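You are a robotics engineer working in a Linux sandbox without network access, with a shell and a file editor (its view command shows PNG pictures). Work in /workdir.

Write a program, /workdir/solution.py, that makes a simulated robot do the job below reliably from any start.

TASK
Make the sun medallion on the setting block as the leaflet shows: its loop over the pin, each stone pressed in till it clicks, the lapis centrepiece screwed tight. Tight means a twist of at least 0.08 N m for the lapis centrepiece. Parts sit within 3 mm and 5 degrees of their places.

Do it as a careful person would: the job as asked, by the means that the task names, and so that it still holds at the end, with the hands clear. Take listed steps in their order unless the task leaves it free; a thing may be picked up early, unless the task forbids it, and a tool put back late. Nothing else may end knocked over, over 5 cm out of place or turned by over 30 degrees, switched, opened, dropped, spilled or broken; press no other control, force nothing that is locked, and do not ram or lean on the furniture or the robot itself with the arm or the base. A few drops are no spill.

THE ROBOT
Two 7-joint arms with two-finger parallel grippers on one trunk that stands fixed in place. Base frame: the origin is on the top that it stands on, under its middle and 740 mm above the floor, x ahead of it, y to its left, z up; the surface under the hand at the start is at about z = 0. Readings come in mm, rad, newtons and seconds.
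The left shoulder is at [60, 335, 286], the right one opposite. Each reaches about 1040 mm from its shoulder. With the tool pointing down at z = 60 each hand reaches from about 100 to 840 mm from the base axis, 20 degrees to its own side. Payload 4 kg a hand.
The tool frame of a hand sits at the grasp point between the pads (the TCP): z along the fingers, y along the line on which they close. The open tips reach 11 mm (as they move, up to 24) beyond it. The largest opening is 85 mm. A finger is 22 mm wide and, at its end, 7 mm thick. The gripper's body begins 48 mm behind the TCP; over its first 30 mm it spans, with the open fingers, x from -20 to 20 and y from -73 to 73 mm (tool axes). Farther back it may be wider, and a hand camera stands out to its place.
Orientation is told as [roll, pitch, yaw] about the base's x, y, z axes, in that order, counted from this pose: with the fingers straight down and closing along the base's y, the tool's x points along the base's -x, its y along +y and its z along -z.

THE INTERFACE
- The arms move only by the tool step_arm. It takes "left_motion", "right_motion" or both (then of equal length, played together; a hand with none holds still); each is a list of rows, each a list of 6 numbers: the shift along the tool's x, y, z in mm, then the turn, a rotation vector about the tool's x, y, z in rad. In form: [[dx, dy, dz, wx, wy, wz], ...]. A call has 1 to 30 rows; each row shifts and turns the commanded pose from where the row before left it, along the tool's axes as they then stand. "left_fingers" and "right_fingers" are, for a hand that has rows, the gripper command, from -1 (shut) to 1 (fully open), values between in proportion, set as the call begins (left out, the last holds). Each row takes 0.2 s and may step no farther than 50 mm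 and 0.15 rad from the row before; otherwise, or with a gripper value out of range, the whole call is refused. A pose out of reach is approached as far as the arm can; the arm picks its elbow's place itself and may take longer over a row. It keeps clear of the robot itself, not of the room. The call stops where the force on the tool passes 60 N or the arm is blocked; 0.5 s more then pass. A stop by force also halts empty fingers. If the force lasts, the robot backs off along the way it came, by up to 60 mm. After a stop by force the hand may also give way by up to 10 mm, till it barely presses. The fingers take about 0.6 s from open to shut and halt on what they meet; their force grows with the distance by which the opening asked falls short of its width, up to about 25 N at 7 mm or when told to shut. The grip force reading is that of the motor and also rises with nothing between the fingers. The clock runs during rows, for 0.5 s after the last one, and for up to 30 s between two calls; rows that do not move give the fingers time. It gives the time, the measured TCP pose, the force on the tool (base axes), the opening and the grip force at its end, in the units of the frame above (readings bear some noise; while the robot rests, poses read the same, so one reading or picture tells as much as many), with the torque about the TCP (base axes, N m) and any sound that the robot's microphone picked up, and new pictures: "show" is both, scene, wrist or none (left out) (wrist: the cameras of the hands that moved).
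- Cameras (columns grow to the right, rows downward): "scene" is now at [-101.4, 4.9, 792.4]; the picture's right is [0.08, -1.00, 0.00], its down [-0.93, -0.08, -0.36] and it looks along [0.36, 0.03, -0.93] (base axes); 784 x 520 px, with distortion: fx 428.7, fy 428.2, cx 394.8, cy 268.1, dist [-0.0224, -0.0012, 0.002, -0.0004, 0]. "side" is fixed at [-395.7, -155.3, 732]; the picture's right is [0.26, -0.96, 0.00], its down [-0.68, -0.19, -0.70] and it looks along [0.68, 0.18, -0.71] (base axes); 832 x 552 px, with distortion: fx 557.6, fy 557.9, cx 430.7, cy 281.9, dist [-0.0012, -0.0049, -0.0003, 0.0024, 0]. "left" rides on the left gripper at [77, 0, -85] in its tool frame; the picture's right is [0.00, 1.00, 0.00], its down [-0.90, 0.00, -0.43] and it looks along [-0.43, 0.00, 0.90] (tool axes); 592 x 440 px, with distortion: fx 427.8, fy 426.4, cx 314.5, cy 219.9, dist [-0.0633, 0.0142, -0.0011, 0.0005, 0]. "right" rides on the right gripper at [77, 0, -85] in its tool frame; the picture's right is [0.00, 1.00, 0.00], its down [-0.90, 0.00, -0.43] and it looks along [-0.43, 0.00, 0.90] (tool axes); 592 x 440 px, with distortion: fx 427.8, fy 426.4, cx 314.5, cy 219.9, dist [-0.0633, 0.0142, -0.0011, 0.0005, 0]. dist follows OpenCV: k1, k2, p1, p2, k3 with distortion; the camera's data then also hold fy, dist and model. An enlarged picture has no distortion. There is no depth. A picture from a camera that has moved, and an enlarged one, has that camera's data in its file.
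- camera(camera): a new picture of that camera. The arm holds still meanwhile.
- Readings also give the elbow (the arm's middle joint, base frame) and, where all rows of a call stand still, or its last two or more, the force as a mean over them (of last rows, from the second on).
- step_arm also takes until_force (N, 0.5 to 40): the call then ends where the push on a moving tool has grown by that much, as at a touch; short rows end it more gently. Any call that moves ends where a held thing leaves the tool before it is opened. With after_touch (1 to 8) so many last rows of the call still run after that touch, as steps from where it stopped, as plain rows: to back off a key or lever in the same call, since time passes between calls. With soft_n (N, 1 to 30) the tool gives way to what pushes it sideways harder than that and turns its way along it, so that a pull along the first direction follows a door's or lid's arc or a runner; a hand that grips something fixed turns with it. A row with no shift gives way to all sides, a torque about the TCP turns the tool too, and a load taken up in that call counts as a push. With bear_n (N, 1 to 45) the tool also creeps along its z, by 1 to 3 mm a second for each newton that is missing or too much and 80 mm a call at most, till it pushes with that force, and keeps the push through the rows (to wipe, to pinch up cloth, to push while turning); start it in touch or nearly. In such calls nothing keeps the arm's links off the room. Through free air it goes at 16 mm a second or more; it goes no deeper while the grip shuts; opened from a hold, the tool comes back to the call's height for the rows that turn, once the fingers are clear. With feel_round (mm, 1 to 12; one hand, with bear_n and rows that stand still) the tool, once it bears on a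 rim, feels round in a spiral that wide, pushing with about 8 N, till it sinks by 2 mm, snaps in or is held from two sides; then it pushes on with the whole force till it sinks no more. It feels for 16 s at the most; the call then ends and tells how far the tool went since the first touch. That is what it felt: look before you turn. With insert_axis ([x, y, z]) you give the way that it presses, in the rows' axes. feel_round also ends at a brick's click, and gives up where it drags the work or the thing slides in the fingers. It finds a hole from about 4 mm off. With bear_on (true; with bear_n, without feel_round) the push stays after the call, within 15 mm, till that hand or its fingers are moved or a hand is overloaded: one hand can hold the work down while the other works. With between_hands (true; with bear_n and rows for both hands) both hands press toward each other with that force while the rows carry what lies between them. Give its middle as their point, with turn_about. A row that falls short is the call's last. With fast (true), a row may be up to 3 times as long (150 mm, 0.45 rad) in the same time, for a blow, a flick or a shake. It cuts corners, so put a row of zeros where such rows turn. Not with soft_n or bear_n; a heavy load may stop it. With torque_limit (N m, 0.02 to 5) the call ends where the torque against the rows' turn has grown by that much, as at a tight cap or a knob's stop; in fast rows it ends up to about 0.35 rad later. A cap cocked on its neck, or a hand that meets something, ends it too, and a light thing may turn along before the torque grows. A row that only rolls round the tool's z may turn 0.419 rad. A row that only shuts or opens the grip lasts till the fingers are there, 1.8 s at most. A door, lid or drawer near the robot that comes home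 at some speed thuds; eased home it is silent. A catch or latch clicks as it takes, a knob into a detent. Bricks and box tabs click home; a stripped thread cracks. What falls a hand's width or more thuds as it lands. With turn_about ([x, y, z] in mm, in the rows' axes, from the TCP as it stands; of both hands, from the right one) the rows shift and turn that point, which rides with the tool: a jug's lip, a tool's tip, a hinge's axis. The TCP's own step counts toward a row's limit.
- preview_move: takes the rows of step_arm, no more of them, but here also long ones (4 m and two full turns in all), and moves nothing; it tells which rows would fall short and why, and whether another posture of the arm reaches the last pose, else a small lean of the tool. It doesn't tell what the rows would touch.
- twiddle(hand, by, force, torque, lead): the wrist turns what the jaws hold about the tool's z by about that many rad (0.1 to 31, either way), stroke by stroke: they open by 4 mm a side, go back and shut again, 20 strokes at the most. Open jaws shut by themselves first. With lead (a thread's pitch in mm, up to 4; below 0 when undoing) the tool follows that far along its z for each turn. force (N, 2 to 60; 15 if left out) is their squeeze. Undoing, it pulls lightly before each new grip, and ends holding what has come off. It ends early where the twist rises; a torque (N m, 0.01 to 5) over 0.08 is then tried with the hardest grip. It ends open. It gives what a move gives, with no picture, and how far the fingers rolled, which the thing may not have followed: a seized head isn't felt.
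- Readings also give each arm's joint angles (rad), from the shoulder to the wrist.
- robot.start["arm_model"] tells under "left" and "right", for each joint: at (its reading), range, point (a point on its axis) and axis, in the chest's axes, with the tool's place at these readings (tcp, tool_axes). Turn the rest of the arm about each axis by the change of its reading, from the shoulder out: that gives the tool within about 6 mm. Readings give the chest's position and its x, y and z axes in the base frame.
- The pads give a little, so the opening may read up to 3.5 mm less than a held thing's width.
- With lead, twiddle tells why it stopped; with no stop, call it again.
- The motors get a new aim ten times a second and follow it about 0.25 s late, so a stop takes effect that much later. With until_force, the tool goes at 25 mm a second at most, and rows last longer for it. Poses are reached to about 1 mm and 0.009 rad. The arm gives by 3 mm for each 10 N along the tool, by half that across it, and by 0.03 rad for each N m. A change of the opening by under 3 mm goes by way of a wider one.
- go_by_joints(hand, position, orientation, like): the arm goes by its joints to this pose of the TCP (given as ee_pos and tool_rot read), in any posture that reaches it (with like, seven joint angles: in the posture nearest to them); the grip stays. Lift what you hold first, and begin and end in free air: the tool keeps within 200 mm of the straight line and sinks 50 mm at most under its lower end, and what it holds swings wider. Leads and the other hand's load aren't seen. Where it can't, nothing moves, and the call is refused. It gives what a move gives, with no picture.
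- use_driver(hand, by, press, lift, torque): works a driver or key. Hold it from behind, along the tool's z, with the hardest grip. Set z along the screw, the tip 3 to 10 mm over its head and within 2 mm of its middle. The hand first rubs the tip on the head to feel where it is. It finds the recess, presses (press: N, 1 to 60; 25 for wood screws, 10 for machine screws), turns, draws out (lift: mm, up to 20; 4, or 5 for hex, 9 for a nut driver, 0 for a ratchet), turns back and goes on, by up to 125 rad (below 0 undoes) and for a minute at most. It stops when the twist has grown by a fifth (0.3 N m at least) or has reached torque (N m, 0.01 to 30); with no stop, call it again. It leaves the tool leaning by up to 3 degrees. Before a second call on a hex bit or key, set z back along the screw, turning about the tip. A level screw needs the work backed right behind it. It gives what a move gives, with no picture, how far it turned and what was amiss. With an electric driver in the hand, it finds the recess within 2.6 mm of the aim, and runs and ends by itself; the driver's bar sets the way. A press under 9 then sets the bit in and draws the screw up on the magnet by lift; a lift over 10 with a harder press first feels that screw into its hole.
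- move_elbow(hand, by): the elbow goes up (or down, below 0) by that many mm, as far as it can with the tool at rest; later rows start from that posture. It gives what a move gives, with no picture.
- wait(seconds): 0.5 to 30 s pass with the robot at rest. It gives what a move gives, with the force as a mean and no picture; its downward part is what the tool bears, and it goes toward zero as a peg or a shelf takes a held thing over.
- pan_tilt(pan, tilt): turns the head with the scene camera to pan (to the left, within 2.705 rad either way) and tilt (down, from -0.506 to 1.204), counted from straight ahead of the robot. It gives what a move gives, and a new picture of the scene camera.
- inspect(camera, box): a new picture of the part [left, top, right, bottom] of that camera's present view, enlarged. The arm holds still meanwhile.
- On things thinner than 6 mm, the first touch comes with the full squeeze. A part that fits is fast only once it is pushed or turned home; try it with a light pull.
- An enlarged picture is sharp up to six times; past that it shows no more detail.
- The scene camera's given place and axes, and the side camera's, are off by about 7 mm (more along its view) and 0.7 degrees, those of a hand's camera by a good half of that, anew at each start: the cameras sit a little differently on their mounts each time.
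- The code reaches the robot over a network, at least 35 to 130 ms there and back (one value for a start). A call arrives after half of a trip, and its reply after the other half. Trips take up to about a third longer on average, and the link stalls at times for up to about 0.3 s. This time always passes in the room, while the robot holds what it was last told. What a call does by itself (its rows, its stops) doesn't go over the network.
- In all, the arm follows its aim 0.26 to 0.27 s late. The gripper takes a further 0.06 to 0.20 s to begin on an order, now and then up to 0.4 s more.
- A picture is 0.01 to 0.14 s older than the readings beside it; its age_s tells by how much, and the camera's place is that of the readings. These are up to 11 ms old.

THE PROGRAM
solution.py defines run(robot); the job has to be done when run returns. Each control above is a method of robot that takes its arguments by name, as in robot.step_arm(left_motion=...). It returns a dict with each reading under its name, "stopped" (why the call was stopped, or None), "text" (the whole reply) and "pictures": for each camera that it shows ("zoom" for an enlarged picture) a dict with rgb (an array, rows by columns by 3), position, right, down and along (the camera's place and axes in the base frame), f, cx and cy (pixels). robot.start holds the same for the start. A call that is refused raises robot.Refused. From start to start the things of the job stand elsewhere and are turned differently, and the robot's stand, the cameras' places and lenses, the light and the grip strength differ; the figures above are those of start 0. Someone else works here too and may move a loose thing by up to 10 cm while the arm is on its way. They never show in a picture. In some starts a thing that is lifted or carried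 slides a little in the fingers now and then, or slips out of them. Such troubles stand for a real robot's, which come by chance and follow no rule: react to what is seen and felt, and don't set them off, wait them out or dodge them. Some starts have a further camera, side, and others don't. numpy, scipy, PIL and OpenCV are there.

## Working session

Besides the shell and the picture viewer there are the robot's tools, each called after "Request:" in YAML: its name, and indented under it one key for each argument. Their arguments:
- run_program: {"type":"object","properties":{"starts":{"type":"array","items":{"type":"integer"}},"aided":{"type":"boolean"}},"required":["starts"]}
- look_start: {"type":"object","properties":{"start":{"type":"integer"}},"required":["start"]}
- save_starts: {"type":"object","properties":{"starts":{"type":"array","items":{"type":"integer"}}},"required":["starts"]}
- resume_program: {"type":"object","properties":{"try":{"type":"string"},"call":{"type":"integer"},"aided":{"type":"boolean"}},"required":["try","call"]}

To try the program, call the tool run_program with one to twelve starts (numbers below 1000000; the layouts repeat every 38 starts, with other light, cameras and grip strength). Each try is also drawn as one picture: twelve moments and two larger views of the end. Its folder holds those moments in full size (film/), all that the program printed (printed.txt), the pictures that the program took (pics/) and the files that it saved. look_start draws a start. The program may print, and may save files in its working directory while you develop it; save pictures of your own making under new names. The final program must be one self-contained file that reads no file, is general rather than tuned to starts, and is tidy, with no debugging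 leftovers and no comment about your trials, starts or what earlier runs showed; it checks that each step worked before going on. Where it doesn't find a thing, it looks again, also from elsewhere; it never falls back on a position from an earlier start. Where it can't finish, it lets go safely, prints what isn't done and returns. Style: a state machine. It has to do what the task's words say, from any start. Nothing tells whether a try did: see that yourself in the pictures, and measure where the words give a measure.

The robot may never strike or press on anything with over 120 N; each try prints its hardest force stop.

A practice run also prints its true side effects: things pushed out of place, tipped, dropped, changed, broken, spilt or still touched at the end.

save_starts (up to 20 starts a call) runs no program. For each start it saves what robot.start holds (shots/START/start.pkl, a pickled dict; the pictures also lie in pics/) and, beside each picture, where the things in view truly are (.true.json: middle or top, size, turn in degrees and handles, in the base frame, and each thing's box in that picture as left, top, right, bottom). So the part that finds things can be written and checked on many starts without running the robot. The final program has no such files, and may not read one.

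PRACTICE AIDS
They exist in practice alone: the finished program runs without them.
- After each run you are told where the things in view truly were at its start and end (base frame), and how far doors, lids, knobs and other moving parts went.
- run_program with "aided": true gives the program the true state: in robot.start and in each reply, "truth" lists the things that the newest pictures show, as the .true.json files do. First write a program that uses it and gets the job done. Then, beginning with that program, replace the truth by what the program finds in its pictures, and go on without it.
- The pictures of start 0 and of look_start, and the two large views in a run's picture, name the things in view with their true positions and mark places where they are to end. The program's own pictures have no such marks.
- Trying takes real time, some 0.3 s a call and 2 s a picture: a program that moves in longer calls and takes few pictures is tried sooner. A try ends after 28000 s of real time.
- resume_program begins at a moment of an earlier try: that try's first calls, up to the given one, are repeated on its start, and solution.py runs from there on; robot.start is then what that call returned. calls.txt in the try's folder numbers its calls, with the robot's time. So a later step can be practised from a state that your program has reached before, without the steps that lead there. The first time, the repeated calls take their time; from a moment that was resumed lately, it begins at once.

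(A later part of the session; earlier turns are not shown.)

Request:
run_program:
  starts: [164,165,166,167,168,169,170,171,172,173,174,175]

```text
start 164: the program ran to its end; ended at 487 s after 202 calls; force stops 0; side effects: none; picture: runs/049_start164/film.png
truly, at the start (base frame, mm): brass sun plate middle [291.0, 327.0, 10.0], turned 59.0 degrees; carnelian stone middle [258.0, 166.0, 7.0], turned -108.0 degrees; carnelian stone middle [294.0, -85.0, 7.0], turned -52.0 degrees; howlite stone middle [126.0, -115.0, 7.0], turned 68.0 degrees; howlite stone middle [228.0, -103.0, 7.0], turned -95.0 degrees; turquoise stone middle [144.0, -49.0, 7.0], turned -95.0 degrees; turquoise stone middle [119.0, 60.0, 7.0], turned 74.0 degrees; amethyst stone middle [208.0, -171.0, 7.0], turned -135.0 degrees; amethyst stone middle [120.0, 181.0, 7.0], turned -34.0 degrees; lapis centrepiece middle [34.0, 196.0, 10.0], turned -61.0 degrees; leaflet middle [478.0, -36.0, 133.0], turned -86.0 degrees
truly, at the end (base frame, mm): brass sun plate middle [286.0, 66.0, 56.0], turned -90.0 degrees; carnelian stone middle [319.0, 52.0, 56.0], turned -154.0 degrees; carnelian stone middle [320.0, 80.0, 56.0], turned -68.0 degrees; howlite stone middle [300.0, 32.0, 56.0], turned 129.0 degrees; howlite stone middle [300.0, 100.0, 56.0], turned -20.0 degrees; turquoise stone middle [272.0, 32.0, 56.0], turned 25.0 degrees; turquoise stone middle [272.0, 100.0, 56.0], turned 119.0 degrees; amethyst stone middle [252.0, 52.0, 56.0], turned -98.0 degrees; amethyst stone middle [252.0, 80.0, 56.0], turned 11.0 degrees; lapis centrepiece middle [286.0, 66.0, 69.0], turned -106.0 degrees
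The medallion is finished.

start 165: the program ran to its end; ended at 588 s after 267 calls; force stops 0; side effects: none; picture: runs/049_start165/film.png
truly, at the start (base frame, mm): brass sun plate middle [234.0, 192.0, 10.0], turned -134.0 degrees; carnelian stone middle [333.0, -84.0, 7.0], turned 11.0 degrees; carnelian stone middle [440.0, -150.0, 7.0], turned 162.0 degrees; howlite stone middle [299.0, -260.0, 7.0], turned 115.0 degrees; howlite stone middle [466.0, -65.0, 7.0], turned 137.0 degrees; turquoise stone middle [99.0, -212.0, 7.0], turned -105.0 degrees; turquoise stone middle [188.0, -211.0, 7.0], turned -89.0 degrees; amethyst stone middle [213.0, -168.0, 7.0], turned 119.0 degrees; amethyst stone middle [405.0, -67.0, 7.0], turned 131.0 degrees; lapis centrepiece middle [243.0, -25.0, 10.0], turned -134.0 degrees; leaflet middle [597.0, -61.0, 133.0], turned -91.0 degrees
truly, at the end (base frame, mm): brass sun plate middle [385.0, 15.0, 56.0], turned -89.0 degrees; carnelian stone middle [418.0, 2.0, 56.0], turned -115.0 degrees; carnelian stone middle [418.0, 29.0, 56.0], turned 177.0 degrees; howlite stone middle [398.0, 49.0, 56.0], turned 16.0 degrees; howlite stone middle [399.0, -18.0, 56.0], turned -155.0 degrees; turquoise stone middle [371.0, -19.0, 56.0], turned 16.0 degrees; turquoise stone middle [370.0, 49.0, 56.0], turned -72.0 degrees; amethyst stone middle [351.0, 1.0, 56.0], turned 157.0 degrees; amethyst stone middle [350.0, 29.0, 56.0], turned 102.0 degrees; lapis centrepiece middle [384.0, 15.0, 69.0], turned -42.0 degrees
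Setback: the carnelian left the fingers
Setback: the carnelian left the fingers
The medallion is finished.

start 166: the program ran to its end; ended at 614 s after 261 calls; force stops 0; side effects: none; picture: runs/049_start166/film.png
truly, at the start (base frame, mm): brass sun plate middle [430.0, 210.0, 10.0], turned -83.0 degrees; carnelian stone middle [237.0, 80.0, 7.0], turned 7.0 degrees; carnelian stone middle [332.0, -205.0, 7.0], turned 62.0 degrees; howlite stone middle [346.0, 56.0, 7.0], turned 45.0 degrees; howlite stone middle [282.0, 28.0, 7.0], turned -18.0 degrees; turquoise stone middle [265.0, -230.0, 7.0], turned 131.0 degrees; turquoise stone middle [421.0, -39.0, 7.0], turned 29.0 degrees; amethyst stone middle [341.0, -2.0, 7.0], turned -173.0 degrees; amethyst stone middle [474.0, -115.0, 7.0], turned 164.0 degrees; lapis centrepiece middle [259.0, 270.0, 10.0], turned 127.0 degrees; leaflet middle [629.0, 54.0, 133.0], turned -88.0 degrees
truly, at the end (base frame, mm): brass sun plate middle [435.0, 66.0, 56.0], turned -90.0 degrees; carnelian stone middle [469.0, 80.0, 56.0], turned -53.0 degrees; carnelian stone middle [469.0, 52.0, 56.0], turned 36.0 degrees; howlite stone middle [449.0, 32.0, 56.0], turned 61.0 degrees; howlite stone middle [449.0, 99.0, 56.0], turned -115.0 degrees; turquoise stone middle [421.0, 99.0, 56.0], turned -169.0 degrees; turquoise stone middle [421.0, 32.0, 56.0], turned -61.0 degrees; amethyst stone middle [401.0, 79.0, 56.0], turned -83.0 degrees; amethyst stone middle [401.0, 52.0, 56.0], turned -144.0 degrees; lapis centrepiece middle [435.0, 66.0, 69.0], turned 143.0 degrees
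Setback: the left arm was stopped: stopped (left hand): the held thing left the tool; the commanded pose is now the measured one
Setback: the right arm was stopped: stopped (right hand): the held thing left the tool; the commanded pose is now the measured one
The medallion is finished.

start 167: the program ran to its end; ended at 502 s after 204 calls; force stops 0; side effects: none; picture: runs/049_start167/film.png
truly, at the start (base frame, mm): brass sun plate middle [319.0, 152.0, 10.0], turned 149.0 degrees; carnelian stone middle [282.0, -361.0, 7.0], turned 101.0 degrees; carnelian stone middle [367.0, 20.0, 7.0], turned 34.0 degrees; howlite stone middle [159.0, -233.0, 7.0], turned -163.0 degrees; howlite stone middle [307.0, -134.0, 7.0], turned -108.0 degrees; turquoise stone middle [208.0, -162.0, 7.0], turned 8.0 degrees; turquoise stone middle [326.0, -2.0, 7.0], turned 118.0 degrees; amethyst stone middle [157.0, -380.0, 7.0], turned 170.0 degrees; amethyst stone middle [450.0, -12.0, 7.0], turned -127.0 degrees; lapis centrepiece middle [176.0, -18.0, 10.0], turned 157.0 degrees; leaflet middle [591.0, -101.0, 133.0], turned -91.0 degrees
truly, at the end (base frame, mm): brass sun plate middle [386.0, -85.0, 56.0], turned -89.0 degrees; carnelian stone middle [419.0, -99.0, 56.0], turned -123.0 degrees; carnelian stone middle [419.0, -71.0, 56.0], turned 66.0 degrees; howlite stone middle [400.0, -118.0, 56.0], turned -88.0 degrees; howlite stone middle [399.0, -51.0, 56.0], turned -153.0 degrees; turquoise stone middle [372.0, -119.0, 56.0], turned 129.0 degrees; turquoise stone middle [371.0, -51.0, 56.0], turned 44.0 degrees; amethyst stone middle [352.0, -99.0, 56.0], turned -115.0 degrees; amethyst stone middle [352.0, -71.0, 56.0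], turned -111.0 degrees; lapis centrepiece middle [386.0, -85.0, 69.0], turned 85.0 degrees
The medallion is finished.

start 168: the program ran to its end; ended at 482 s after 195 calls; force stops 0; side effects: none; picture: runs/049_start168/film.png
truly, at the start (base frame, mm): brass sun plate middle [383.0, 408.0, 10.0], turned 92.0 degrees; carnelian stone middle [296.0, -112.0, 7.0], turned -77.0 degrees; carnelian stone middle [148.0, 249.0, 7.0], turned 169.0 degrees; howlite stone middle [375.0, 291.0, 7.0], turned 100.0 degrees; howlite stone middle [254.0, -85.0, 7.0], turned -23.0 degrees; turquoise stone middle [312.0, 28.0, 7.0], turned 137.0 degrees; turquoise stone middle [214.0, -126.0, 7.0], turned 112.0 degrees; amethyst stone middle [187.0, -28.0, 7.0], turned 100.0 degrees; amethyst stone middle [252.0, 53.0, 7.0], turned -15.0 degrees; lapis centrepiece middle [247.0, 240.0, 10.0], turned -12.0 degrees; leaflet middle [513.0, 93.0, 133.0], turned -90.0 degrees
truly, at the end (base frame, mm): brass sun plate middle [336.0, 165.0, 56.0], turned -90.0 degrees; carnelian stone middle [370.0, 152.0, 56.0], turned 51.0 degrees; carnelian stone middle [369.0, 180.0, 56.0], turned 124.0 degrees; howlite stone middle [350.0, 199.0, 56.0], turned 160.0 degrees; howlite stone middle [350.0, 132.0, 56.0], turned 30.0 degrees; turquoise stone middle [322.0, 132.0, 56.0], turned 77.0 degrees; turquoise stone middle [322.0, 199.0, 56.0], turned 127.0 degrees; amethyst stone middle [302.0, 151.0, 56.0], turned 153.0 degrees; amethyst stone middle [302.0, 179.0, 56.0], turned 73.0 degrees; lapis centrepiece middle [336.0, 165.0, 69.0], turned -25.0 degrees
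The medallion is finished.

start 169: the program ran to its end; ended at 577 s after 232 calls; force stops 0; side effects: none; picture: runs/049_start169/film.png
truly, at the start (base frame, mm): brass sun plate middle [217.0, 376.0, 10.0], turned 159.0 degrees; carnelian stone middle [188.0, -226.0, 7.0], turned -166.0 degrees; carnelian stone middle [131.0, -48.0, 7.0], turned 145.0 degrees; howlite stone middle [119.0, 59.0, 7.0], turned -54.0 degrees; howlite stone middle [206.0, -84.0, 7.0], turned -150.0 degrees; turquoise stone middle [288.0, -12.0, 7.0], turned 115.0 degrees; turquoise stone middle [18.0, -135.0, 7.0], turned 177.0 degrees; amethyst stone middle [307.0, -71.0, 7.0], turned 44.0 degrees; amethyst stone middle [172.0, 188.0, 7.0], turned 59.0 degrees; lapis centrepiece middle [73.0, 238.0, 10.0], turned -69.0 degrees; leaflet middle [434.0, 191.0, 133.0], turned -88.0 degrees
truly, at the end (base frame, mm): brass sun plate middle [235.0, 115.0, 56.0], turned -89.0 degrees; carnelian stone middle [269.0, 102.0, 56.0], turned -106.0 degrees; carnelian stone middle [268.0, 130.0, 56.0], turned 160.0 degrees; howlite stone middle [249.0, 149.0, 56.0], turned 22.0 degrees; howlite stone middle [249.0, 82.0, 56.0], turned -98.0 degrees; turquoise stone middle [221.0, 149.0, 56.0], turned 115.0 degrees; turquoise stone middle [221.0, 82.0, 56.0], turned -123.0 degrees; amethyst stone middle [201.0, 101.0, 56.0], turned 99.0 degrees; amethyst stone middle [201.0, 129.0, 56.0], turned -16.0 degrees; lapis centrepiece middle [235.0, 115.0, 69.0], turned -159.0 degrees; leaflet middle [434.0, 191.0, 133.0], turned -88.0 degrees
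Setback: no hand can look from several sides
The medallion is finished.

start 170: the program ran to its end; ended at 612 s after 282 calls; force stops 0; side effects: none; picture: runs/049_start170/film.png
truly, at the start (base frame, mm): brass sun plate middle [353.0, 254.0, 10.0], turned 178.0 degrees; carnelian stone middle [273.0, 64.0, 7.0], turned 173.0 degrees; carnelian stone middle [344.0, -82.0, 7.0], turned -120.0 degrees; howlite stone middle [310.0, -179.0, 7.0], turned 70.0 degrees; howlite stone middle [307.0, -277.0, 7.0], turned -100.0 degrees; turquoise stone middle [501.0, -262.0, 7.0], turned -32.0 degrees; turquoise stone middle [142.0, -257.0, 7.0], turned -65.0 degrees; amethyst stone middle [357.0, -191.0, 7.0], turned 45.0 degrees; amethyst stone middle [381.0, 123.0, 7.0], turned -140.0 degrees; lapis centrepiece middle [206.0, 144.0, 10.0], turned 161.0 degrees; leaflet middle [581.0, 40.0, 133.0], turned -95.0 degrees
truly, at the end (base frame, mm): brass sun plate middle [385.0, 15.0, 56.0], turned -89.0 degrees; carnelian stone middle [418.0, 29.0, 56.0], turned 158.0 degrees; carnelian stone middle [418.0, 1.0, 56.0], turned -136.0 degrees; howlite stone middle [398.0, 49.0, 56.0], turned 164.0 degrees; howlite stone middle [399.0, -19.0, 56.0], turned -40.0 degrees; turquoise stone middle [370.0, 48.0, 56.0], turned 62.0 degrees; turquoise stone middle [371.0, -19.0, 56.0], turned -137.0 degrees; amethyst stone middle [351.0, 0.0, 56.0], turned 174.0 degrees; amethyst stone middle [350.0, 28.0, 56.0], turned 168.0 degrees; lapis centrepiece middle [384.0, 15.0, 69.0], turned 135.0 degrees
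Setback: the howlite isn't where it was
Setback: the amethyst left the fingers
The medallion is finished.

start 171: the program ran to its end; ended at 473 s after 201 calls; force stops 0; side effects: none; picture: runs/049_start171/film.png
truly, at the start (base frame, mm): brass sun plate middle [293.0, 203.0, 10.0], turned -105.0 degrees; carnelian stone middle [352.0, 87.0, 7.0], turned -125.0 degrees; carnelian stone middle [183.0, 97.0, 7.0], turned 117.0 degrees; howlite stone middle [356.0, -154.0, 7.0], turned -59.0 degrees; howlite stone middle [407.0, -143.0, 7.0], turned -80.0 degrees; turquoise stone middle [228.0, -135.0, 7.0], turned -61.0 degrees; turquoise stone middle [294.0, -105.0, 7.0], turned -27.0 degrees; amethyst stone middle [251.0, 31.0, 7.0], turned -63.0 degrees; amethyst stone middle [291.0, -234.0, 7.0], turned 77.0 degrees; lapis centrepiece middle [117.0, 18.0, 10.0], turned 171.0 degrees; leaflet middle [543.0, 75.0, 133.0], turned -89.0 degrees
truly, at the end (base frame, mm): brass sun plate middle [335.0, -35.0, 56.0], turned -89.0 degrees; carnelian stone middle [368.0, -49.0, 56.0], turned -154.0 degrees; carnelian stone middle [368.0, -21.0, 56.0], turned 73.0 degrees; howlite stone middle [348.0, -1.0, 56.0], turned 17.0 degrees; howlite stone middle [349.0, -69.0, 56.0], turned -27.0 degrees; turquoise stone middle [320.0, -2.0, 56.0], turned -29.0 degrees; turquoise stone middle [321.0, -69.0, 56.0], turned 57.0 degrees; amethyst stone middle [300.0, -22.0, 56.0], turned -145.0 degrees; amethyst stone middle [301.0, -50.0, 56.0], turned 100.0 degrees; lapis centrepiece middle [334.0, -35.0, 69.0], turned -172.0 degrees
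The medallion is finished.

start 172: the program ran to its end; ended at 557 s after 238 calls; force stops 0; side effects: none; picture: runs/049_start172/film.png
truly, at the start (base frame, mm): brass sun plate middle [265.0, 461.0, 10.0], turned 105.0 degrees; carnelian stone middle [334.0, -16.0, 7.0], turned 14.0 degrees; carnelian stone middle [240.0, -31.0, 7.0], turned -46.0 degrees; howlite stone middle [83.0, 57.0, 7.0], turned -9.0 degrees; howlite stone middle [269.0, 262.0, 7.0], turned -41.0 degrees; turquoise stone middle [182.0, 100.0, 7.0], turned 105.0 degrees; turquoise stone middle [302.0, 69.0, 7.0], turned -116.0 degrees; amethyst stone middle [226.0, -129.0, 7.0], turned -64.0 degrees; amethyst stone middle [145.0, -128.0, 7.0], turned -39.0 degrees; lapis centrepiece middle [137.0, 143.0, 10.0], turned -107.0 degrees; leaflet middle [474.0, 174.0, 133.0], turned -89.0 degrees
truly, at the end (base frame, mm): brass sun plate middle [285.0, 165.0, 56.0], turned -91.0 degrees; carnelian stone middle [318.0, 151.0, 56.0], turned -17.0 degrees; carnelian stone middle [319.0, 179.0, 56.0], turned 27.0 degrees; howlite stone middle [298.0, 131.0, 56.0], turned -73.0 degrees; howlite stone middle [299.0, 199.0, 56.0], turned 3.0 degrees; turquoise stone middle [271.0, 132.0, 56.0], turned 31.0 degrees; turquoise stone middle [271.0, 199.0, 56.0], turned -11.0 degrees; amethyst stone middle [251.0, 180.0, 56.0], turned 92.0 degrees; amethyst stone middle [251.0, 152.0, 56.0], turned -32.0 degrees; lapis centrepiece middle [285.0, 165.0, 69.0], turned -107.0 degrees
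Setback: the turquoise isn't where it was
The medallion is finished.

start 173: the program ran to its end; ended at 762 s after 333 calls; force stops 0; side effects: none; picture: runs/049_start173/film.png
truly, at the start (base frame, mm): brass sun plate middle [104.0, 193.0, 10.0], turned 179.0 degrees; carnelian stone middle [139.0, -136.0, 7.0], turned -177.0 degrees; carnelian stone middle [216.0, -92.0, 7.0], turned 35.0 degrees; howlite stone middle [-75.0, -202.0, 7.0], turned -111.0 degrees; howlite stone middle [91.0, -43.0, 7.0], turned -138.0 degrees; turquoise stone middle [226.0, -137.0, 7.0], turned -61.0 degrees; turquoise stone middle [239.0, -293.0, 7.0], turned 73.0 degrees; amethyst stone middle [186.0, -212.0, 7.0], turned -22.0 degrees; amethyst stone middle [202.0, 115.0, 7.0], turned 32.0 degrees; lapis centrepiece middle [-65.0, 64.0, 10.0], turned 24.0 degrees; leaflet middle [380.0, 14.0, 133.0], turned -87.0 degrees
truly, at the end (base frame, mm): brass sun plate middle [186.0, 16.0, 56.0], turned -90.0 degrees; carnelian stone middle [219.0, 30.0, 56.0], turned 137.0 degrees; carnelian stone middle [219.0, 2.0, 56.0], turned -9.0 degrees; howlite stone middle [200.0, -18.0, 56.0], turned -51.0 degrees; howlite stone middle [200.0, 49.0, 56.0], turned -87.0 degrees; turquoise stone middle [172.0, 49.0, 56.0], turned -52.0 degrees; turquoise stone middle [172.0, -18.0, 56.0], turned 13.0 degrees; amethyst stone middle [152.0, 2.0, 56.0], turned -14.0 degrees; amethyst stone middle [152.0, 30.0, 56.0], turned 17.0 degrees; lapis centrepiece middle [186.0, 16.0, 69.0], turned -166.0 degrees
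Setback: the turquoise isn't where it was
Setback: the right hand didn't get there: stopped in row 6 (right hand): the held thing left the tool; the commanded pose is now the measured one
Setback: the right arm can't go there: it found no way there; nothing moved
Setback: the right arm can't go there: it found no way there; nothing moved
The medallion is finished.

start 174: the program ran to its end; ended at 749 s after 327 calls; force stops 0; side effects: none; picture: runs/049_start174/film.png
truly, at the start (base frame, mm): brass sun plate middle [312.0, 188.0, 10.0], turned 175.0 degrees; carnelian stone middle [333.0, -137.0, 7.0], turned -57.0 degrees; carnelian stone middle [361.0, 33.0, 7.0], turned -4.0 degrees; howlite stone middle [253.0, -251.0, 7.0], turned 129.0 degrees; howlite stone middle [435.0, -234.0, 7.0], turned 61.0 degrees; turquoise stone middle [460.0, -328.0, 7.0], turned 22.0 degrees; turquoise stone middle [344.0, -60.0, 7.0], turned -52.0 degrees; amethyst stone middle [293.0, -86.0, 7.0], turned -46.0 degrees; amethyst stone middle [224.0, -56.0, 7.0], turned 133.0 degrees; lapis centrepiece middle [453.0, -127.0, 10.0], turned 155.0 degrees; leaflet middle [616.0, -1.0, 133.0], turned -90.0 degrees
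truly, at the end (base frame, mm): brass sun plate middle [436.0, -35.0, 56.0], turned -90.0 degrees; carnelian stone middle [469.0, -48.0, 56.0], turned -88.0 degrees; carnelian stone middle [469.0, -20.0, 56.0], turned 131.0 degrees; howlite stone middle [449.0, -1.0, 56.0], turned -155.0 degrees; howlite stone middle [449.0, -68.0, 56.0], turned 114.0 degrees; turquoise stone middle [422.0, -68.0, 56.0], turned -108.0 degrees; turquoise stone middle [421.0, -1.0, 56.0], turned -36.0 degrees; amethyst stone middle [401.0, -21.0, 56.0], turned -118.0 degrees; amethyst stone middle [402.0, -49.0, 56.0], turned 170.0 degrees; lapis centrepiece middle [435.0, -35.0, 69.0], turned -44.0 degrees
Setback: the right arm was stopped: stopped (right hand): the held thing left the tool; the commanded pose is now the measured one
Setback: the right hand didn't get there: stopped in row 6 (right hand): the held thing left the tool; the commanded pose is now the measured one
The medallion is finished.

start 175: the program ran to its end; ended at 499 s after 207 calls; force stops 0; side effects: none; picture: runs/049_start175/film.png
truly, at the start (base frame, mm): brass sun plate middle [269.0, 188.0, 10.0], turned 12.0 degrees; carnelian stone middle [494.0, 75.0, 7.0], turned 104.0 degrees; carnelian stone middle [446.0, -195.0, 7.0], turned -63.0 degrees; howlite stone middle [301.0, -72.0, 7.0], turned 76.0 degrees; howlite stone middle [295.0, 53.0, 7.0], turned 166.0 degrees; turquoise stone middle [387.0, -220.0, 7.0], turned -126.0 degrees; turquoise stone middle [346.0, -120.0, 7.0], turned -150.0 degrees; amethyst stone middle [423.0, -353.0, 7.0], turned 29.0 degrees; amethyst stone middle [338.0, 16.0, 7.0], turned -172.0 degrees; lapis centrepiece middle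 [401.0, 107.0, 10.0], turned 115.0 degrees; leaflet middle [635.0, -35.0, 133.0], turned -92.0 degrees
truly, at the end (base frame, mm): brass sun plate middle [435.0, -35.0, 56.0], turned -89.0 degrees; carnelian stone middle [469.0, -48.0, 56.0], turned 75.0 degrees; carnelian stone middle [469.0, -21.0, 56.0], turned -32.0 degrees; howlite stone middle [449.0, -1.0, 56.0], turned -14.0 degrees; howlite stone middle [450.0, -69.0, 56.0], turned -155.0 degrees; turquoise stone middle [422.0, -69.0, 56.0], turned 175.0 degrees; turquoise stone middle [421.0, -2.0, 56.0], turned -135.0 degrees; amethyst stone middle [402.0, -50.0, 56.0], turned 67.0 degrees; amethyst stone middle [401.0, -22.0, 56.0], turned 114.0 degrees; lapis centrepiece middle [435.0, -35.0, 69.0], turned -124.0 degrees
Setback: the plate isn't where it was
The medallion is finished.
```

Request:
run_program:
  starts: [176,177,178,179,180,181,182,183,184,185,186,187]

```text
start 176: the program ran to its end; ended at 565 s after 247 calls; force stops 0; side effects: none; picture: runs/050_start176/film.png
truly, at the start (base frame, mm): brass sun plate middle [233.0, 440.0, 10.0], turned -76.0 degrees; carnelian stone middle [88.0, 33.0, 7.0], turned 168.0 degrees; carnelian stone middle [105.0, 167.0, 7.0], turned 65.0 degrees; howlite stone middle [233.0, -13.0, 7.0], turned 125.0 degrees; howlite stone middle [232.0, 124.0, 7.0], turned -12.0 degrees; turquoise stone middle [371.0, 120.0, 7.0], turned 99.0 degrees; turquoise stone middle [119.0, 94.0, 7.0], turned 90.0 degrees; amethyst stone middle [329.0, 61.0, 7.0], turned -42.0 degrees; amethyst stone middle [280.0, -38.0, 7.0], turned 69.0 degrees; lapis centrepiece middle [189.0, 251.0, 10.0], turned 105.0 degrees; leaflet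 middle [544.0, 131.0, 133.0], turned -89.0 degrees
truly, at the end (base frame, mm): brass sun plate middle [336.0, 215.0, 56.0], turned -89.0 degrees; carnelian stone middle [369.0, 202.0, 56.0], turned 179.0 degrees; carnelian stone middle [369.0, 230.0, 56.0], turned 50.0 degrees; howlite stone middle [349.0, 249.0, 56.0], turned -158.0 degrees; howlite stone middle [350.0, 182.0, 56.0], turned 40.0 degrees; turquoise stone middle [322.0, 181.0, 56.0], turned 116.0 degrees; turquoise stone middle [321.0, 249.0, 56.0], turned 106.0 degrees; amethyst stone middle [302.0, 201.0, 56.0], turned -12.0 degrees; amethyst stone middle [301.0, 229.0, 56.0], turned -4.0 degrees; lapis centrepiece middle [335.0, 215.0, 69.0], turned 136.0 degrees
Setback: the plate doesn't go down over the pins
The medallion is finished.

start 177: the program ran to its end; ended at 665 s after 287 calls; force stops 0; side effects: none; picture: runs/050_start177/film.png
truly, at the start (base frame, mm): brass sun plate middle [396.0, 228.0, 10.0], turned -24.0 degrees; carnelian stone middle [273.0, 69.0, 7.0], turned -64.0 degrees; carnelian stone middle [197.0, -78.0, 7.0], turned -105.0 degrees; howlite stone middle [288.0, -129.0, 7.0], turned -162.0 degrees; howlite stone middle [173.0, 20.0, 7.0], turned 3.0 degrees; turquoise stone middle [126.0, -291.0, 7.0], turned -105.0 degrees; turquoise stone middle [398.0, -42.0, 7.0], turned 140.0 degrees; amethyst stone middle [213.0, -162.0, 7.0], turned 41.0 degrees; amethyst stone middle [307.0, 142.0, 7.0], turned -28.0 degrees; lapis centrepiece middle [443.0, 59.0, 10.0], turned -108.0 degrees; leaflet middle [439.0, -181.0, 133.0], turned -134.0 degrees
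truly, at the end (base frame, mm): brass sun plate middle [318.0, -14.0, 56.0], turned -134.0 degrees; carnelian stone middle [352.0, -27.0, 56.0], turned -109.0 degrees; carnelian stone middle [332.0, -47.0, 56.0], turned -68.0 degrees; howlite stone middle [351.0, 1.0, 56.0], turned -86.0 degrees; howlite stone middle [304.0, -47.0, 56.0], turned 56.0 degrees; turquoise stone middle [284.0, -28.0, 56.0], turned 133.0 degrees; turquoise stone middle [331.0, 20.0, 56.0], turned 150.0 degrees; amethyst stone middle [284.0, 0.0, 56.0], turned 79.0 degrees; amethyst stone middle [303.0, 20.0, 56.0], turned -103.0 degrees; lapis centrepiece middle [318.0, -13.0, 69.0], turned -15.0 degrees
Setback: the right arm was stopped: stopped (right hand): the held thing left the tool; the commanded pose is now the measured one
Setback: the left hand didn't get there: it fell short
Setback: the left hand didn't get there: it fell short
Setback: the left hand didn't get there: it fell short
The medallion is finished.

start 178: the program ran to its end; ended at 468 s after 193 calls; force stops 0; side effects: none; picture: runs/050_start178/film.png
truly, at the start (base frame, mm): brass sun plate middle [380.0, 274.0, 10.0], turned -54.0 degrees; carnelian stone middle [432.0, -195.0, 7.0], turned 54.0 degrees; carnelian stone middle [368.0, -160.0, 7.0], turned -68.0 degrees; howlite stone middle [389.0, -244.0, 7.0], turned -35.0 degrees; howlite stone middle [439.0, -121.0, 7.0], turned 119.0 degrees; turquoise stone middle [517.0, -143.0, 7.0], turned -47.0 degrees; turquoise stone middle [364.0, -96.0, 7.0], turned 12.0 degrees; amethyst stone middle [472.0, -176.0, 7.0], turned 138.0 degrees; amethyst stone middle [512.0, -234.0, 7.0], turned 108.0 degrees; lapis centrepiece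 middle [302.0, -119.0, 10.0], turned -109.0 degrees; leaflet middle [642.0, -52.0, 133.0], turned -89.0 degrees
truly, at the end (base frame, mm): brass sun plate middle [435.0, -34.0, 56.0], turned -90.0 degrees; carnelian stone middle [469.0, -48.0, 56.0], turned 24.0 degrees; carnelian stone middle [468.0, -20.0, 56.0], turned 7.0 degrees; howlite stone middle [449.0, -68.0, 56.0], turned 10.0 degrees; howlite stone middle [449.0, -1.0, 56.0], turned 14.0 degrees; turquoise stone middle [421.0, -68.0, 56.0], turned -92.0 degrees; turquoise stone middle [421.0, -1.0, 56.0], turned -3.0 degrees; amethyst stone middle [401.0, -21.0, 56.0], turned -147.0 degrees; amethyst stone middle [401.0, -49.0, 56.0], turned 86.0 degrees; lapis centrepiece middle [435.0, -34.0, 69.0], turned -123.0 degrees
The medallion is finished.

start 179: the program ran to its end; ended at 459 s after 192 calls; force stops 0; side effects: none; picture: runs/050_start179/film.png
truly, at the start (base frame, mm): brass sun plate middle [239.0, 337.0, 10.0], turned -49.0 degrees; carnelian stone middle [246.0, -160.0, 7.0], turned -71.0 degrees; carnelian stone middle [255.0, 212.0, 7.0], turned -34.0 degrees; howlite stone middle [386.0, -78.0, 7.0], turned 6.0 degrees; howlite stone middle [449.0, -122.0, 7.0], turned -135.0 degrees; turquoise stone middle [296.0, 41.0, 7.0], turned -123.0 degrees; turquoise stone middle [230.0, 117.0, 7.0], turned 152.0 degrees; amethyst stone middle [283.0, -36.0, 7.0], turned 22.0 degrees; amethyst stone middle [376.0, 267.0, 7.0], turned 159.0 degrees; lapis centrepiece middle [330.0, -37.0, 10.0], turned 103.0 degrees; leaflet middle [540.0, 117.0, 133.0], turned -90.0 degrees
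truly, at the end (base frame, mm): brass sun plate middle [336.0, 115.0, 56.0], turned -90.0 degrees; carnelian stone middle [369.0, 102.0, 56.0], turned -18.0 degrees; carnelian stone middle [369.0, 130.0, 56.0], turned -40.0 degrees; howlite stone middle [349.0, 149.0, 56.0], turned 112.0 degrees; howlite stone middle [350.0, 82.0, 56.0], turned -179.0 degrees; turquoise stone middle [322.0, 82.0, 56.0], turned 157.0 degrees; turquoise stone middle [321.0, 149.0, 56.0], turned 167.0 degrees; amethyst stone middle [302.0, 101.0, 56.0], turned 68.0 degrees; amethyst stone middle [302.0, 129.0, 56.0], turned -156.0 degrees; lapis centrepiece middle [335.0, 115.0, 69.0], turned -166.0 degrees
The medallion is finished.

start 180: the program ran to its end; ended at 483 s after 193 calls; force stops 0; side effects: none; picture: runs/050_start180/film.png
truly, at the start (base frame, mm): brass sun plate middle [343.0, 266.0, 10.0], turned 76.0 degrees; carnelian stone middle [395.0, -285.0, 7.0], turned -74.0 degrees; carnelian stone middle [434.0, 89.0, 7.0], turned 135.0 degrees; howlite stone middle [201.0, -204.0, 7.0], turned 36.0 degrees; howlite stone middle [437.0, -266.0, 7.0], turned -72.0 degrees; turquoise stone middle [503.0, -374.0, 7.0], turned -127.0 degrees; turquoise stone middle [253.0, -188.0, 7.0], turned 99.0 degrees; amethyst stone middle [328.0, -381.0, 7.0], turned 90.0 degrees; amethyst stone middle [443.0, -133.0, 7.0], turned -12.0 degrees; lapis centrepiece middle [322.0, -22.0, 10.0], turned -58.0 degrees; leaflet middle [609.0, 42.0, 133.0], turned -89.0 degrees
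truly, at the end (base frame, mm): brass sun plate middle [435.0, -35.0, 56.0], turned -89.0 degrees; carnelian stone middle [469.0, -48.0, 56.0], turned -103.0 degrees; carnelian stone middle [469.0, -20.0, 56.0], turned 151.0 degrees; howlite stone middle [449.0, -68.0, 56.0], turned 88.0 degrees; howlite stone middle [449.0, -1.0, 56.0], turned 4.0 degrees; turquoise stone middle [421.0, -69.0, 56.0], turned -111.0 degrees; turquoise stone middle [421.0, -1.0, 56.0], turned 113.0 degrees; amethyst stone middle [401.0, -21.0, 56.0], turned 9.0 degrees; amethyst stone middle [401.0, -49.0, 56.0], turned -4.0 degrees; lapis centrepiece middle [435.0, -35.0, 69.0], turned 79.0 degrees
The medallion is finished.

start 181: the program ran to its end; ended at 454 s after 191 calls; force stops 0; side effects: none; picture: runs/050_start181/film.png
truly, at the start (base frame, mm): brass sun plate middle [380.0, 297.0, 10.0], turned -67.0 degrees; carnelian stone middle [176.0, -38.0, 7.0], turned -38.0 degrees; carnelian stone middle [258.0, 227.0, 7.0], turned -79.0 degrees; howlite stone middle [4.0, -139.0, 7.0], turned 29.0 degrees; howlite stone middle [169.0, 53.0, 7.0], turned -165.0 degrees; turquoise stone middle [186.0, -103.0, 7.0], turned -17.0 degrees; turquoise stone middle [238.0, -60.0, 7.0], turned 61.0 degrees; amethyst stone middle [156.0, -176.0, 7.0], turned -47.0 degrees; amethyst stone middle [276.0, 129.0, 7.0], turned 120.0 degrees; lapis centrepiece middle [335.0, 137.0, 10.0], turned 103.0 degrees; leaflet middle [438.0, -109.0, 133.0], turned -135.0 degrees
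truly, at the end (base frame, mm): brass sun plate middle [283.0, 21.0, 56.0], turned -134.0 degrees; carnelian stone middle [298.0, -12.0, 56.0], turned -83.0 degrees; carnelian stone middle [317.0, 8.0, 56.0], turned -139.0 degrees; howlite stone middle [270.0, -13.0, 56.0], turned 75.0 degrees; howlite stone middle [317.0, 36.0, 56.0], turned 106.0 degrees; turquoise stone middle [250.0, 7.0, 56.0], turned 103.0 degrees; turquoise stone middle [297.0, 55.0, 56.0], turned -13.0 degrees; amethyst stone middle [249.0, 35.0, 56.0], turned 55.0 degrees; amethyst stone middle [269.0, 55.0, 56.0], turned 37.0 degrees; lapis centrepiece middle [283.0, 21.0, 69.0], turned 178.0 degrees
The medallion is finished.

start 182: the program ran to its end; ended at 457 s after 191 calls; force stops 0; side effects: none; picture: runs/050_start182/film.png
truly, at the start (base frame, mm): brass sun plate middle [267.0, 257.0, 10.0], turned -42.0 degrees; carnelian stone middle [377.0, -63.0, 7.0], turned -169.0 degrees; carnelian stone middle [215.0, -75.0, 7.0], turned -86.0 degrees; howlite stone middle [433.0, 149.0, 7.0], turned -37.0 degrees; howlite stone middle [339.0, -238.0, 7.0], turned -34.0 degrees; turquoise stone middle [474.0, -210.0, 7.0], turned -70.0 degrees; turquoise stone middle [473.0, -56.0, 7.0], turned 84.0 degrees; amethyst stone middle [496.0, -171.0, 7.0], turned 71.0 degrees; amethyst stone middle [451.0, -128.0, 7.0], turned 116.0 degrees; lapis centrepiece middle [343.0, 118.0, 10.0], turned -146.0 degrees; leaflet middle [620.0, 45.0, 133.0], turned -90.0 degrees
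truly, at the end (base frame, mm): brass sun plate middle [436.0, 65.0, 56.0], turned -90.0 degrees; carnelian stone middle [469.0, 79.0, 56.0], turned -124.0 degrees; carnelian stone middle [469.0, 51.0, 56.0], turned -123.0 degrees; howlite stone middle [449.0, 99.0, 56.0], turned 24.0 degrees; howlite stone middle [450.0, 31.0, 56.0], turned 18.0 degrees; turquoise stone middle [422.0, 31.0, 56.0], turned -69.0 degrees; turquoise stone middle [421.0, 98.0, 56.0], turned 114.0 degrees; amethyst stone middle [402.0, 51.0, 56.0], turned 35.0 degrees; amethyst stone middle [402.0, 79.0, 56.0], turned 35.0 degrees; lapis centrepiece middle [436.0, 65.0, 69.0], turned 4.0 degrees
The medallion is finished.

start 183: the program ran to its end; ended at 455 s after 190 calls; force stops 0; side effects: none; picture: runs/050_start183/film.png
truly, at the start (base frame, mm): brass sun plate middle [417.0, 207.0, 10.0], turned 75.0 degrees; carnelian stone middle [253.0, 214.0, 7.0], turned -175.0 degrees; carnelian stone middle [455.0, -80.0, 7.0], turned -124.0 degrees; howlite stone middle [343.0, 69.0, 7.0], turned -161.0 degrees; howlite stone middle [222.0, 55.0, 7.0], turned 112.0 degrees; turquoise stone middle [261.0, 102.0, 7.0], turned -150.0 degrees; turquoise stone middle [184.0, 51.0, 7.0], turned 25.0 degrees; amethyst stone middle [342.0, -117.0, 7.0], turned 7.0 degrees; amethyst stone middle [199.0, -207.0, 7.0], turned -28.0 degrees; lapis centrepiece middle [443.0, -22.0, 10.0], turned 134.0 degrees; leaflet middle [638.0, 77.0, 133.0], turned -91.0 degrees
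truly, at the end (base frame, mm): brass sun plate middle [436.0, 65.0, 56.0], turned -90.0 degrees; carnelian stone middle [469.0, 80.0, 56.0], turned 155.0 degrees; carnelian stone middle [469.0, 52.0, 56.0], turned -154.0 degrees; howlite stone middle [450.0, 32.0, 56.0], turned -137.0 degrees; howlite stone middle [449.0, 99.0, 56.0], turned 14.0 degrees; turquoise stone middle [422.0, 32.0, 56.0], turned 165.0 degrees; turquoise stone middle [421.0, 99.0, 56.0], turned 10.0 degrees; amethyst stone middle [402.0, 79.0, 56.0], turned -75.0 degrees; amethyst stone middle [402.0, 51.0, 56.0], turned 25.0 degrees; lapis centrepiece middle [435.0, 65.0, 69.0], turned -105.0 degrees
The medallion is finished.

start 184: the program ran to its end; ended at 486 s after 195 calls; force stops 0; side effects: none; picture: runs/050_start184/film.png
truly, at the start (base frame, mm): brass sun plate middle [297.0, 187.0, 10.0], turned -146.0 degrees; carnelian stone middle [261.0, -92.0, 7.0], turned -22.0 degrees; carnelian stone middle [287.0, -32.0, 7.0], turned -153.0 degrees; howlite stone middle [389.0, -394.0, 7.0], turned 135.0 degrees; howlite stone middle [340.0, -170.0, 7.0], turned 84.0 degrees; turquoise stone middle [309.0, -125.0, 7.0], turned -15.0 degrees; turquoise stone middle [224.0, -143.0, 7.0], turned -148.0 degrees; amethyst stone middle [174.0, -355.0, 7.0], turned 175.0 degrees; amethyst stone middle [242.0, -30.0, 7.0], turned 69.0 degrees; lapis centrepiece middle [176.0, 18.0, 10.0], turned 15.0 degrees; leaflet middle [573.0, -36.0, 133.0], turned -89.0 degrees
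truly, at the end (base frame, mm): brass sun plate middle [385.0, -84.0, 56.0], turned -90.0 degrees; carnelian stone middle [419.0, -98.0, 56.0], turned -51.0 degrees; carnelian stone middle [419.0, -70.0, 56.0], turned -33.0 degrees; howlite stone middle [399.0, -118.0, 56.0], turned 30.0 degrees; howlite stone middle [399.0, -51.0, 56.0], turned 175.0 degrees; turquoise stone middle [371.0, -118.0, 56.0], turned -67.0 degrees; turquoise stone middle [371.0, -51.0, 56.0], turned -89.0 degrees; amethyst stone middle [352.0, -99.0, 56.0], turned 145.0 degrees; amethyst stone middle [351.0, -71.0, 56.0], turned 144.0 degrees; lapis centrepiece middle [385.0, -84.0, 69.0], turned 76.0 degrees
The medallion is finished.

start 185: the program ran to its end; ended at 491 s after 203 calls; force stops 0; side effects: none; picture: runs/050_start185/film.png
truly, at the start (base frame, mm): brass sun plate middle [378.0, 164.0, 10.0], turned -176.0 degrees; carnelian stone middle [389.0, -277.0, 7.0], turned 5.0 degrees; carnelian stone middle [420.0, -153.0, 7.0], turned -113.0 degrees; howlite stone middle [372.0, -129.0, 7.0], turned 64.0 degrees; howlite stone middle [371.0, -173.0, 7.0], turned -47.0 degrees; turquoise stone middle [355.0, -213.0, 7.0], turned -39.0 degrees; turquoise stone middle [258.0, 80.0, 7.0], turned 22.0 degrees; amethyst stone middle [481.0, -306.0, 7.0], turned -16.0 degrees; amethyst stone middle [310.0, -42.0, 7.0], turned -10.0 degrees; lapis centrepiece middle [204.0, 131.0, 10.0], turned -71.0 degrees; leaflet middle [635.0, -64.0, 133.0], turned -91.0 degrees
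truly, at the end (base frame, mm): brass sun plate middle [435.0, -35.0, 56.0], turned -91.0 degrees; carnelian stone middle [468.0, -49.0, 56.0], turned -25.0 degrees; carnelian stone middle [468.0, -21.0, 56.0], turned 6.0 degrees; howlite stone middle [449.0, -1.0, 56.0], turned 138.0 degrees; howlite stone middle [448.0, -68.0, 56.0], turned -2.0 degrees; turquoise stone middle [420.0, -68.0, 56.0], turned -100.0 degrees; turquoise stone middle [421.0, -1.0, 56.0], turned 36.0 degrees; amethyst stone middle [400.0, -48.0, 56.0], turned -46.0 degrees; amethyst stone middle [401.0, -20.0, 56.0], turned 79.0 degrees; lapis centrepiece middle [434.0, -35.0, 69.0], turned -87.0 degrees
The medallion is finished.

start 186: the program ran to its end; ended at 800 s after 339 calls; force stops 0; side effects: none; picture: runs/050_start186/film.png
truly, at the start (base frame, mm): brass sun plate middle [263.0, 375.0, 10.0], turned -6.0 degrees; carnelian stone middle [281.0, 11.0, 7.0], turned -178.0 degrees; carnelian stone middle [385.0, -139.0, 7.0], turned -174.0 degrees; howlite stone middle [181.0, 218.0, 7.0], turned -100.0 degrees; howlite stone middle [180.0, -86.0, 7.0], turned -110.0 degrees; turquoise stone middle [259.0, 67.0, 7.0], turned 4.0 degrees; turquoise stone middle [322.0, 77.0, 7.0], turned -177.0 degrees; amethyst stone middle [215.0, 207.0, 7.0], turned -78.0 degrees; amethyst stone middle [314.0, -69.0, 7.0], turned -78.0 degrees; lapis centrepiece middle [193.0, 133.0, 10.0], turned 143.0 degrees; leaflet middle [470.0, 138.0, 133.0], turned -91.0 degrees
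truly, at the end (base frame, mm): brass sun plate middle [285.0, 166.0, 56.0], turned -90.0 degrees; carnelian stone middle [319.0, 180.0, 56.0], turned -147.0 degrees; carnelian stone middle [319.0, 152.0, 56.0], turned 165.0 degrees; howlite stone middle [299.0, 199.0, 56.0], turned -84.0 degrees; howlite stone middle [299.0, 132.0, 56.0], turned -41.0 degrees; turquoise stone middle [271.0, 199.0, 56.0], turned 125.0 degrees; turquoise stone middle [271.0, 132.0, 56.0], turned 81.0 degrees; amethyst stone middle [251.0, 151.0, 56.0], turned -151.0 degrees; amethyst stone middle [251.0, 179.0, 56.0], turned 11.0 degrees; lapis centrepiece middle [285.0, 166.0, 69.0], turned 69.0 degrees
Setback: the left arm was stopped: stopped (left hand): the held thing left the tool; the commanded pose is now the measured one
Setback: the right arm was stopped: stopped (right hand): the held thing left the tool; the commanded pose is now the measured one
Setback: the turquoise left the fingers
The medallion is finished.

start 187: the program ran to its end; ended at 547 s after 231 calls; force stops 0; side effects: none; picture: runs/050_start187/film.png
truly, at the start (base frame, mm): brass sun plate middle [252.0, 278.0, 10.0], turned -46.0 degrees; carnelian stone middle [-94.0, -126.0, 7.0], turned 92.0 degrees; carnelian stone middle [237.0, 30.0, 7.0], turned 0.0 degrees; howlite stone middle [-36.0, -189.0, 7.0], turned 115.0 degrees; howlite stone middle [139.0, -145.0, 7.0], turned -174.0 degrees; turquoise stone middle [299.0, 2.0, 7.0], turned 160.0 degrees; turquoise stone middle [88.0, -71.0, 7.0], turned 39.0 degrees; amethyst stone middle [129.0, -7.0, 7.0], turned 155.0 degrees; amethyst stone middle [20.0, -131.0, 7.0], turned -52.0 degrees; lapis centrepiece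 middle [390.0, 119.0, 10.0], turned -18.0 degrees; leaflet middle [354.0, -191.0, 133.0], turned -135.0 degrees
truly, at the end (base frame, mm): brass sun plate middle [213.0, -49.0, 56.0], turned -135.0 degrees; carnelian stone middle [227.0, -83.0, 56.0], turned -7.0 degrees; carnelian stone middle [246.0, -63.0, 56.0], turned 6.0 degrees; howlite stone middle [199.0, -83.0, 56.0], turned -132.0 degrees; howlite stone middle [246.0, -35.0, 56.0], turned 104.0 degrees; turquoise stone middle [226.0, -15.0, 56.0], turned 100.0 degrees; turquoise stone middle [179.0, -63.0, 56.0], turned -20.0 degrees; amethyst stone middle [198.0, -15.0, 56.0], turned -145.0 degrees; amethyst stone middle [179.0, -35.0, 56.0], turned 8.0 degrees; lapis centrepiece middle [212.0, -49.0, 69.0], turned 66.0 degrees; leaflet middle [354.0, -191.0, 133.0], turned -135.0 degrees
Setback: the fingers didn't get down to the carnelian
The medallion is finished.
```

Request:
run_program:
  starts: [188,189]

```text
start 188: the program ran to its end; ended at 468 s after 197 calls; force stops 0; side effects: none; picture: runs/051_start188/film.png
truly, at the start (base frame, mm): brass sun plate middle [421.0, 252.0, 10.0], turned 79.0 degrees; carnelian stone middle [435.0, -142.0, 7.0], turned -2.0 degrees; carnelian stone middle [198.0, -230.0, 7.0], turned 16.0 degrees; howlite stone middle [284.0, -80.0, 7.0], turned 4.0 degrees; howlite stone middle [303.0, -337.0, 7.0], turned 109.0 degrees; turquoise stone middle [386.0, -352.0, 7.0], turned -49.0 degrees; turquoise stone middle [484.0, -300.0, 7.0], turned 63.0 degrees; amethyst stone middle [467.0, -186.0, 7.0], turned 70.0 degrees; amethyst stone middle [325.0, -124.0, 7.0], turned 0.0 degrees; lapis centrepiece middle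 [393.0, 77.0, 10.0], turned -121.0 degrees; leaflet middle [617.0, -48.0, 133.0], turned -89.0 degrees
truly, at the end (base frame, mm): brass sun plate middle [435.0, -35.0, 56.0], turned -89.0 degrees; carnelian stone middle [468.0, -20.0, 56.0], turned 28.0 degrees; carnelian stone middle [469.0, -48.0, 56.0], turned -13.0 degrees; howlite stone middle [448.0, -1.0, 56.0], turned 79.0 degrees; howlite stone middle [449.0, -68.0, 56.0], turned 170.0 degrees; turquoise stone middle [421.0, -1.0, 56.0], turned 131.0 degrees; turquoise stone middle [421.0, -69.0, 56.0], turned 77.0 degrees; amethyst stone middle [401.0, -49.0, 56.0], turned 114.0 degrees; amethyst stone middle [401.0, -21.0, 56.0], turned -74.0 degrees; lapis centrepiece middle [435.0, -35.0, 69.0], turned 31.0 degrees
The medallion is finished.

start 189: the program ran to its end; ended at 511 s after 215 calls; force stops 0; side effects: none; picture: runs/051_start189/film.png
truly, at the start (base frame, mm): brass sun plate middle [345.0, 335.0, 10.0], turned 4.0 degrees; carnelian stone middle [208.0, 147.0, 7.0], turned 99.0 degrees; carnelian stone middle [363.0, -4.0, 7.0], turned 177.0 degrees; howlite stone middle [158.0, -125.0, 7.0], turned 11.0 degrees; howlite stone middle [199.0, -120.0, 7.0], turned -64.0 degrees; turquoise stone middle [428.0, -139.0, 7.0], turned 147.0 degrees; turquoise stone middle [259.0, 214.0, 7.0], turned 95.0 degrees; amethyst stone middle [302.0, -125.0, 7.0], turned 104.0 degrees; amethyst stone middle [312.0, -16.0, 7.0], turned -148.0 degrees; lapis centrepiece middle [223.0, 398.0, 10.0], turned 42.0 degrees; leaflet middle [545.0, 177.0, 133.0], turned -90.0 degrees
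truly, at the end (base frame, mm): brass sun plate middle [336.0, 165.0, 56.0], turned -90.0 degrees; carnelian stone middle [369.0, 180.0, 56.0], turned 85.0 degrees; carnelian stone middle [369.0, 152.0, 56.0], turned 132.0 degrees; howlite stone middle [349.0, 199.0, 56.0], turned 18.0 degrees; howlite stone middle [350.0, 132.0, 56.0], turned -110.0 degrees; turquoise stone middle [322.0, 132.0, 56.0], turned 148.0 degrees; turquoise stone middle [321.0, 199.0, 56.0], turned 154.0 degrees; amethyst stone middle [302.0, 179.0, 56.0], turned 22.0 degrees; amethyst stone middle [302.0, 151.0, 56.0], turned -110.0 degrees; lapis centrepiece middle [335.0, 165.0, 69.0], turned 95.0 degrees
The medallion is finished.
```

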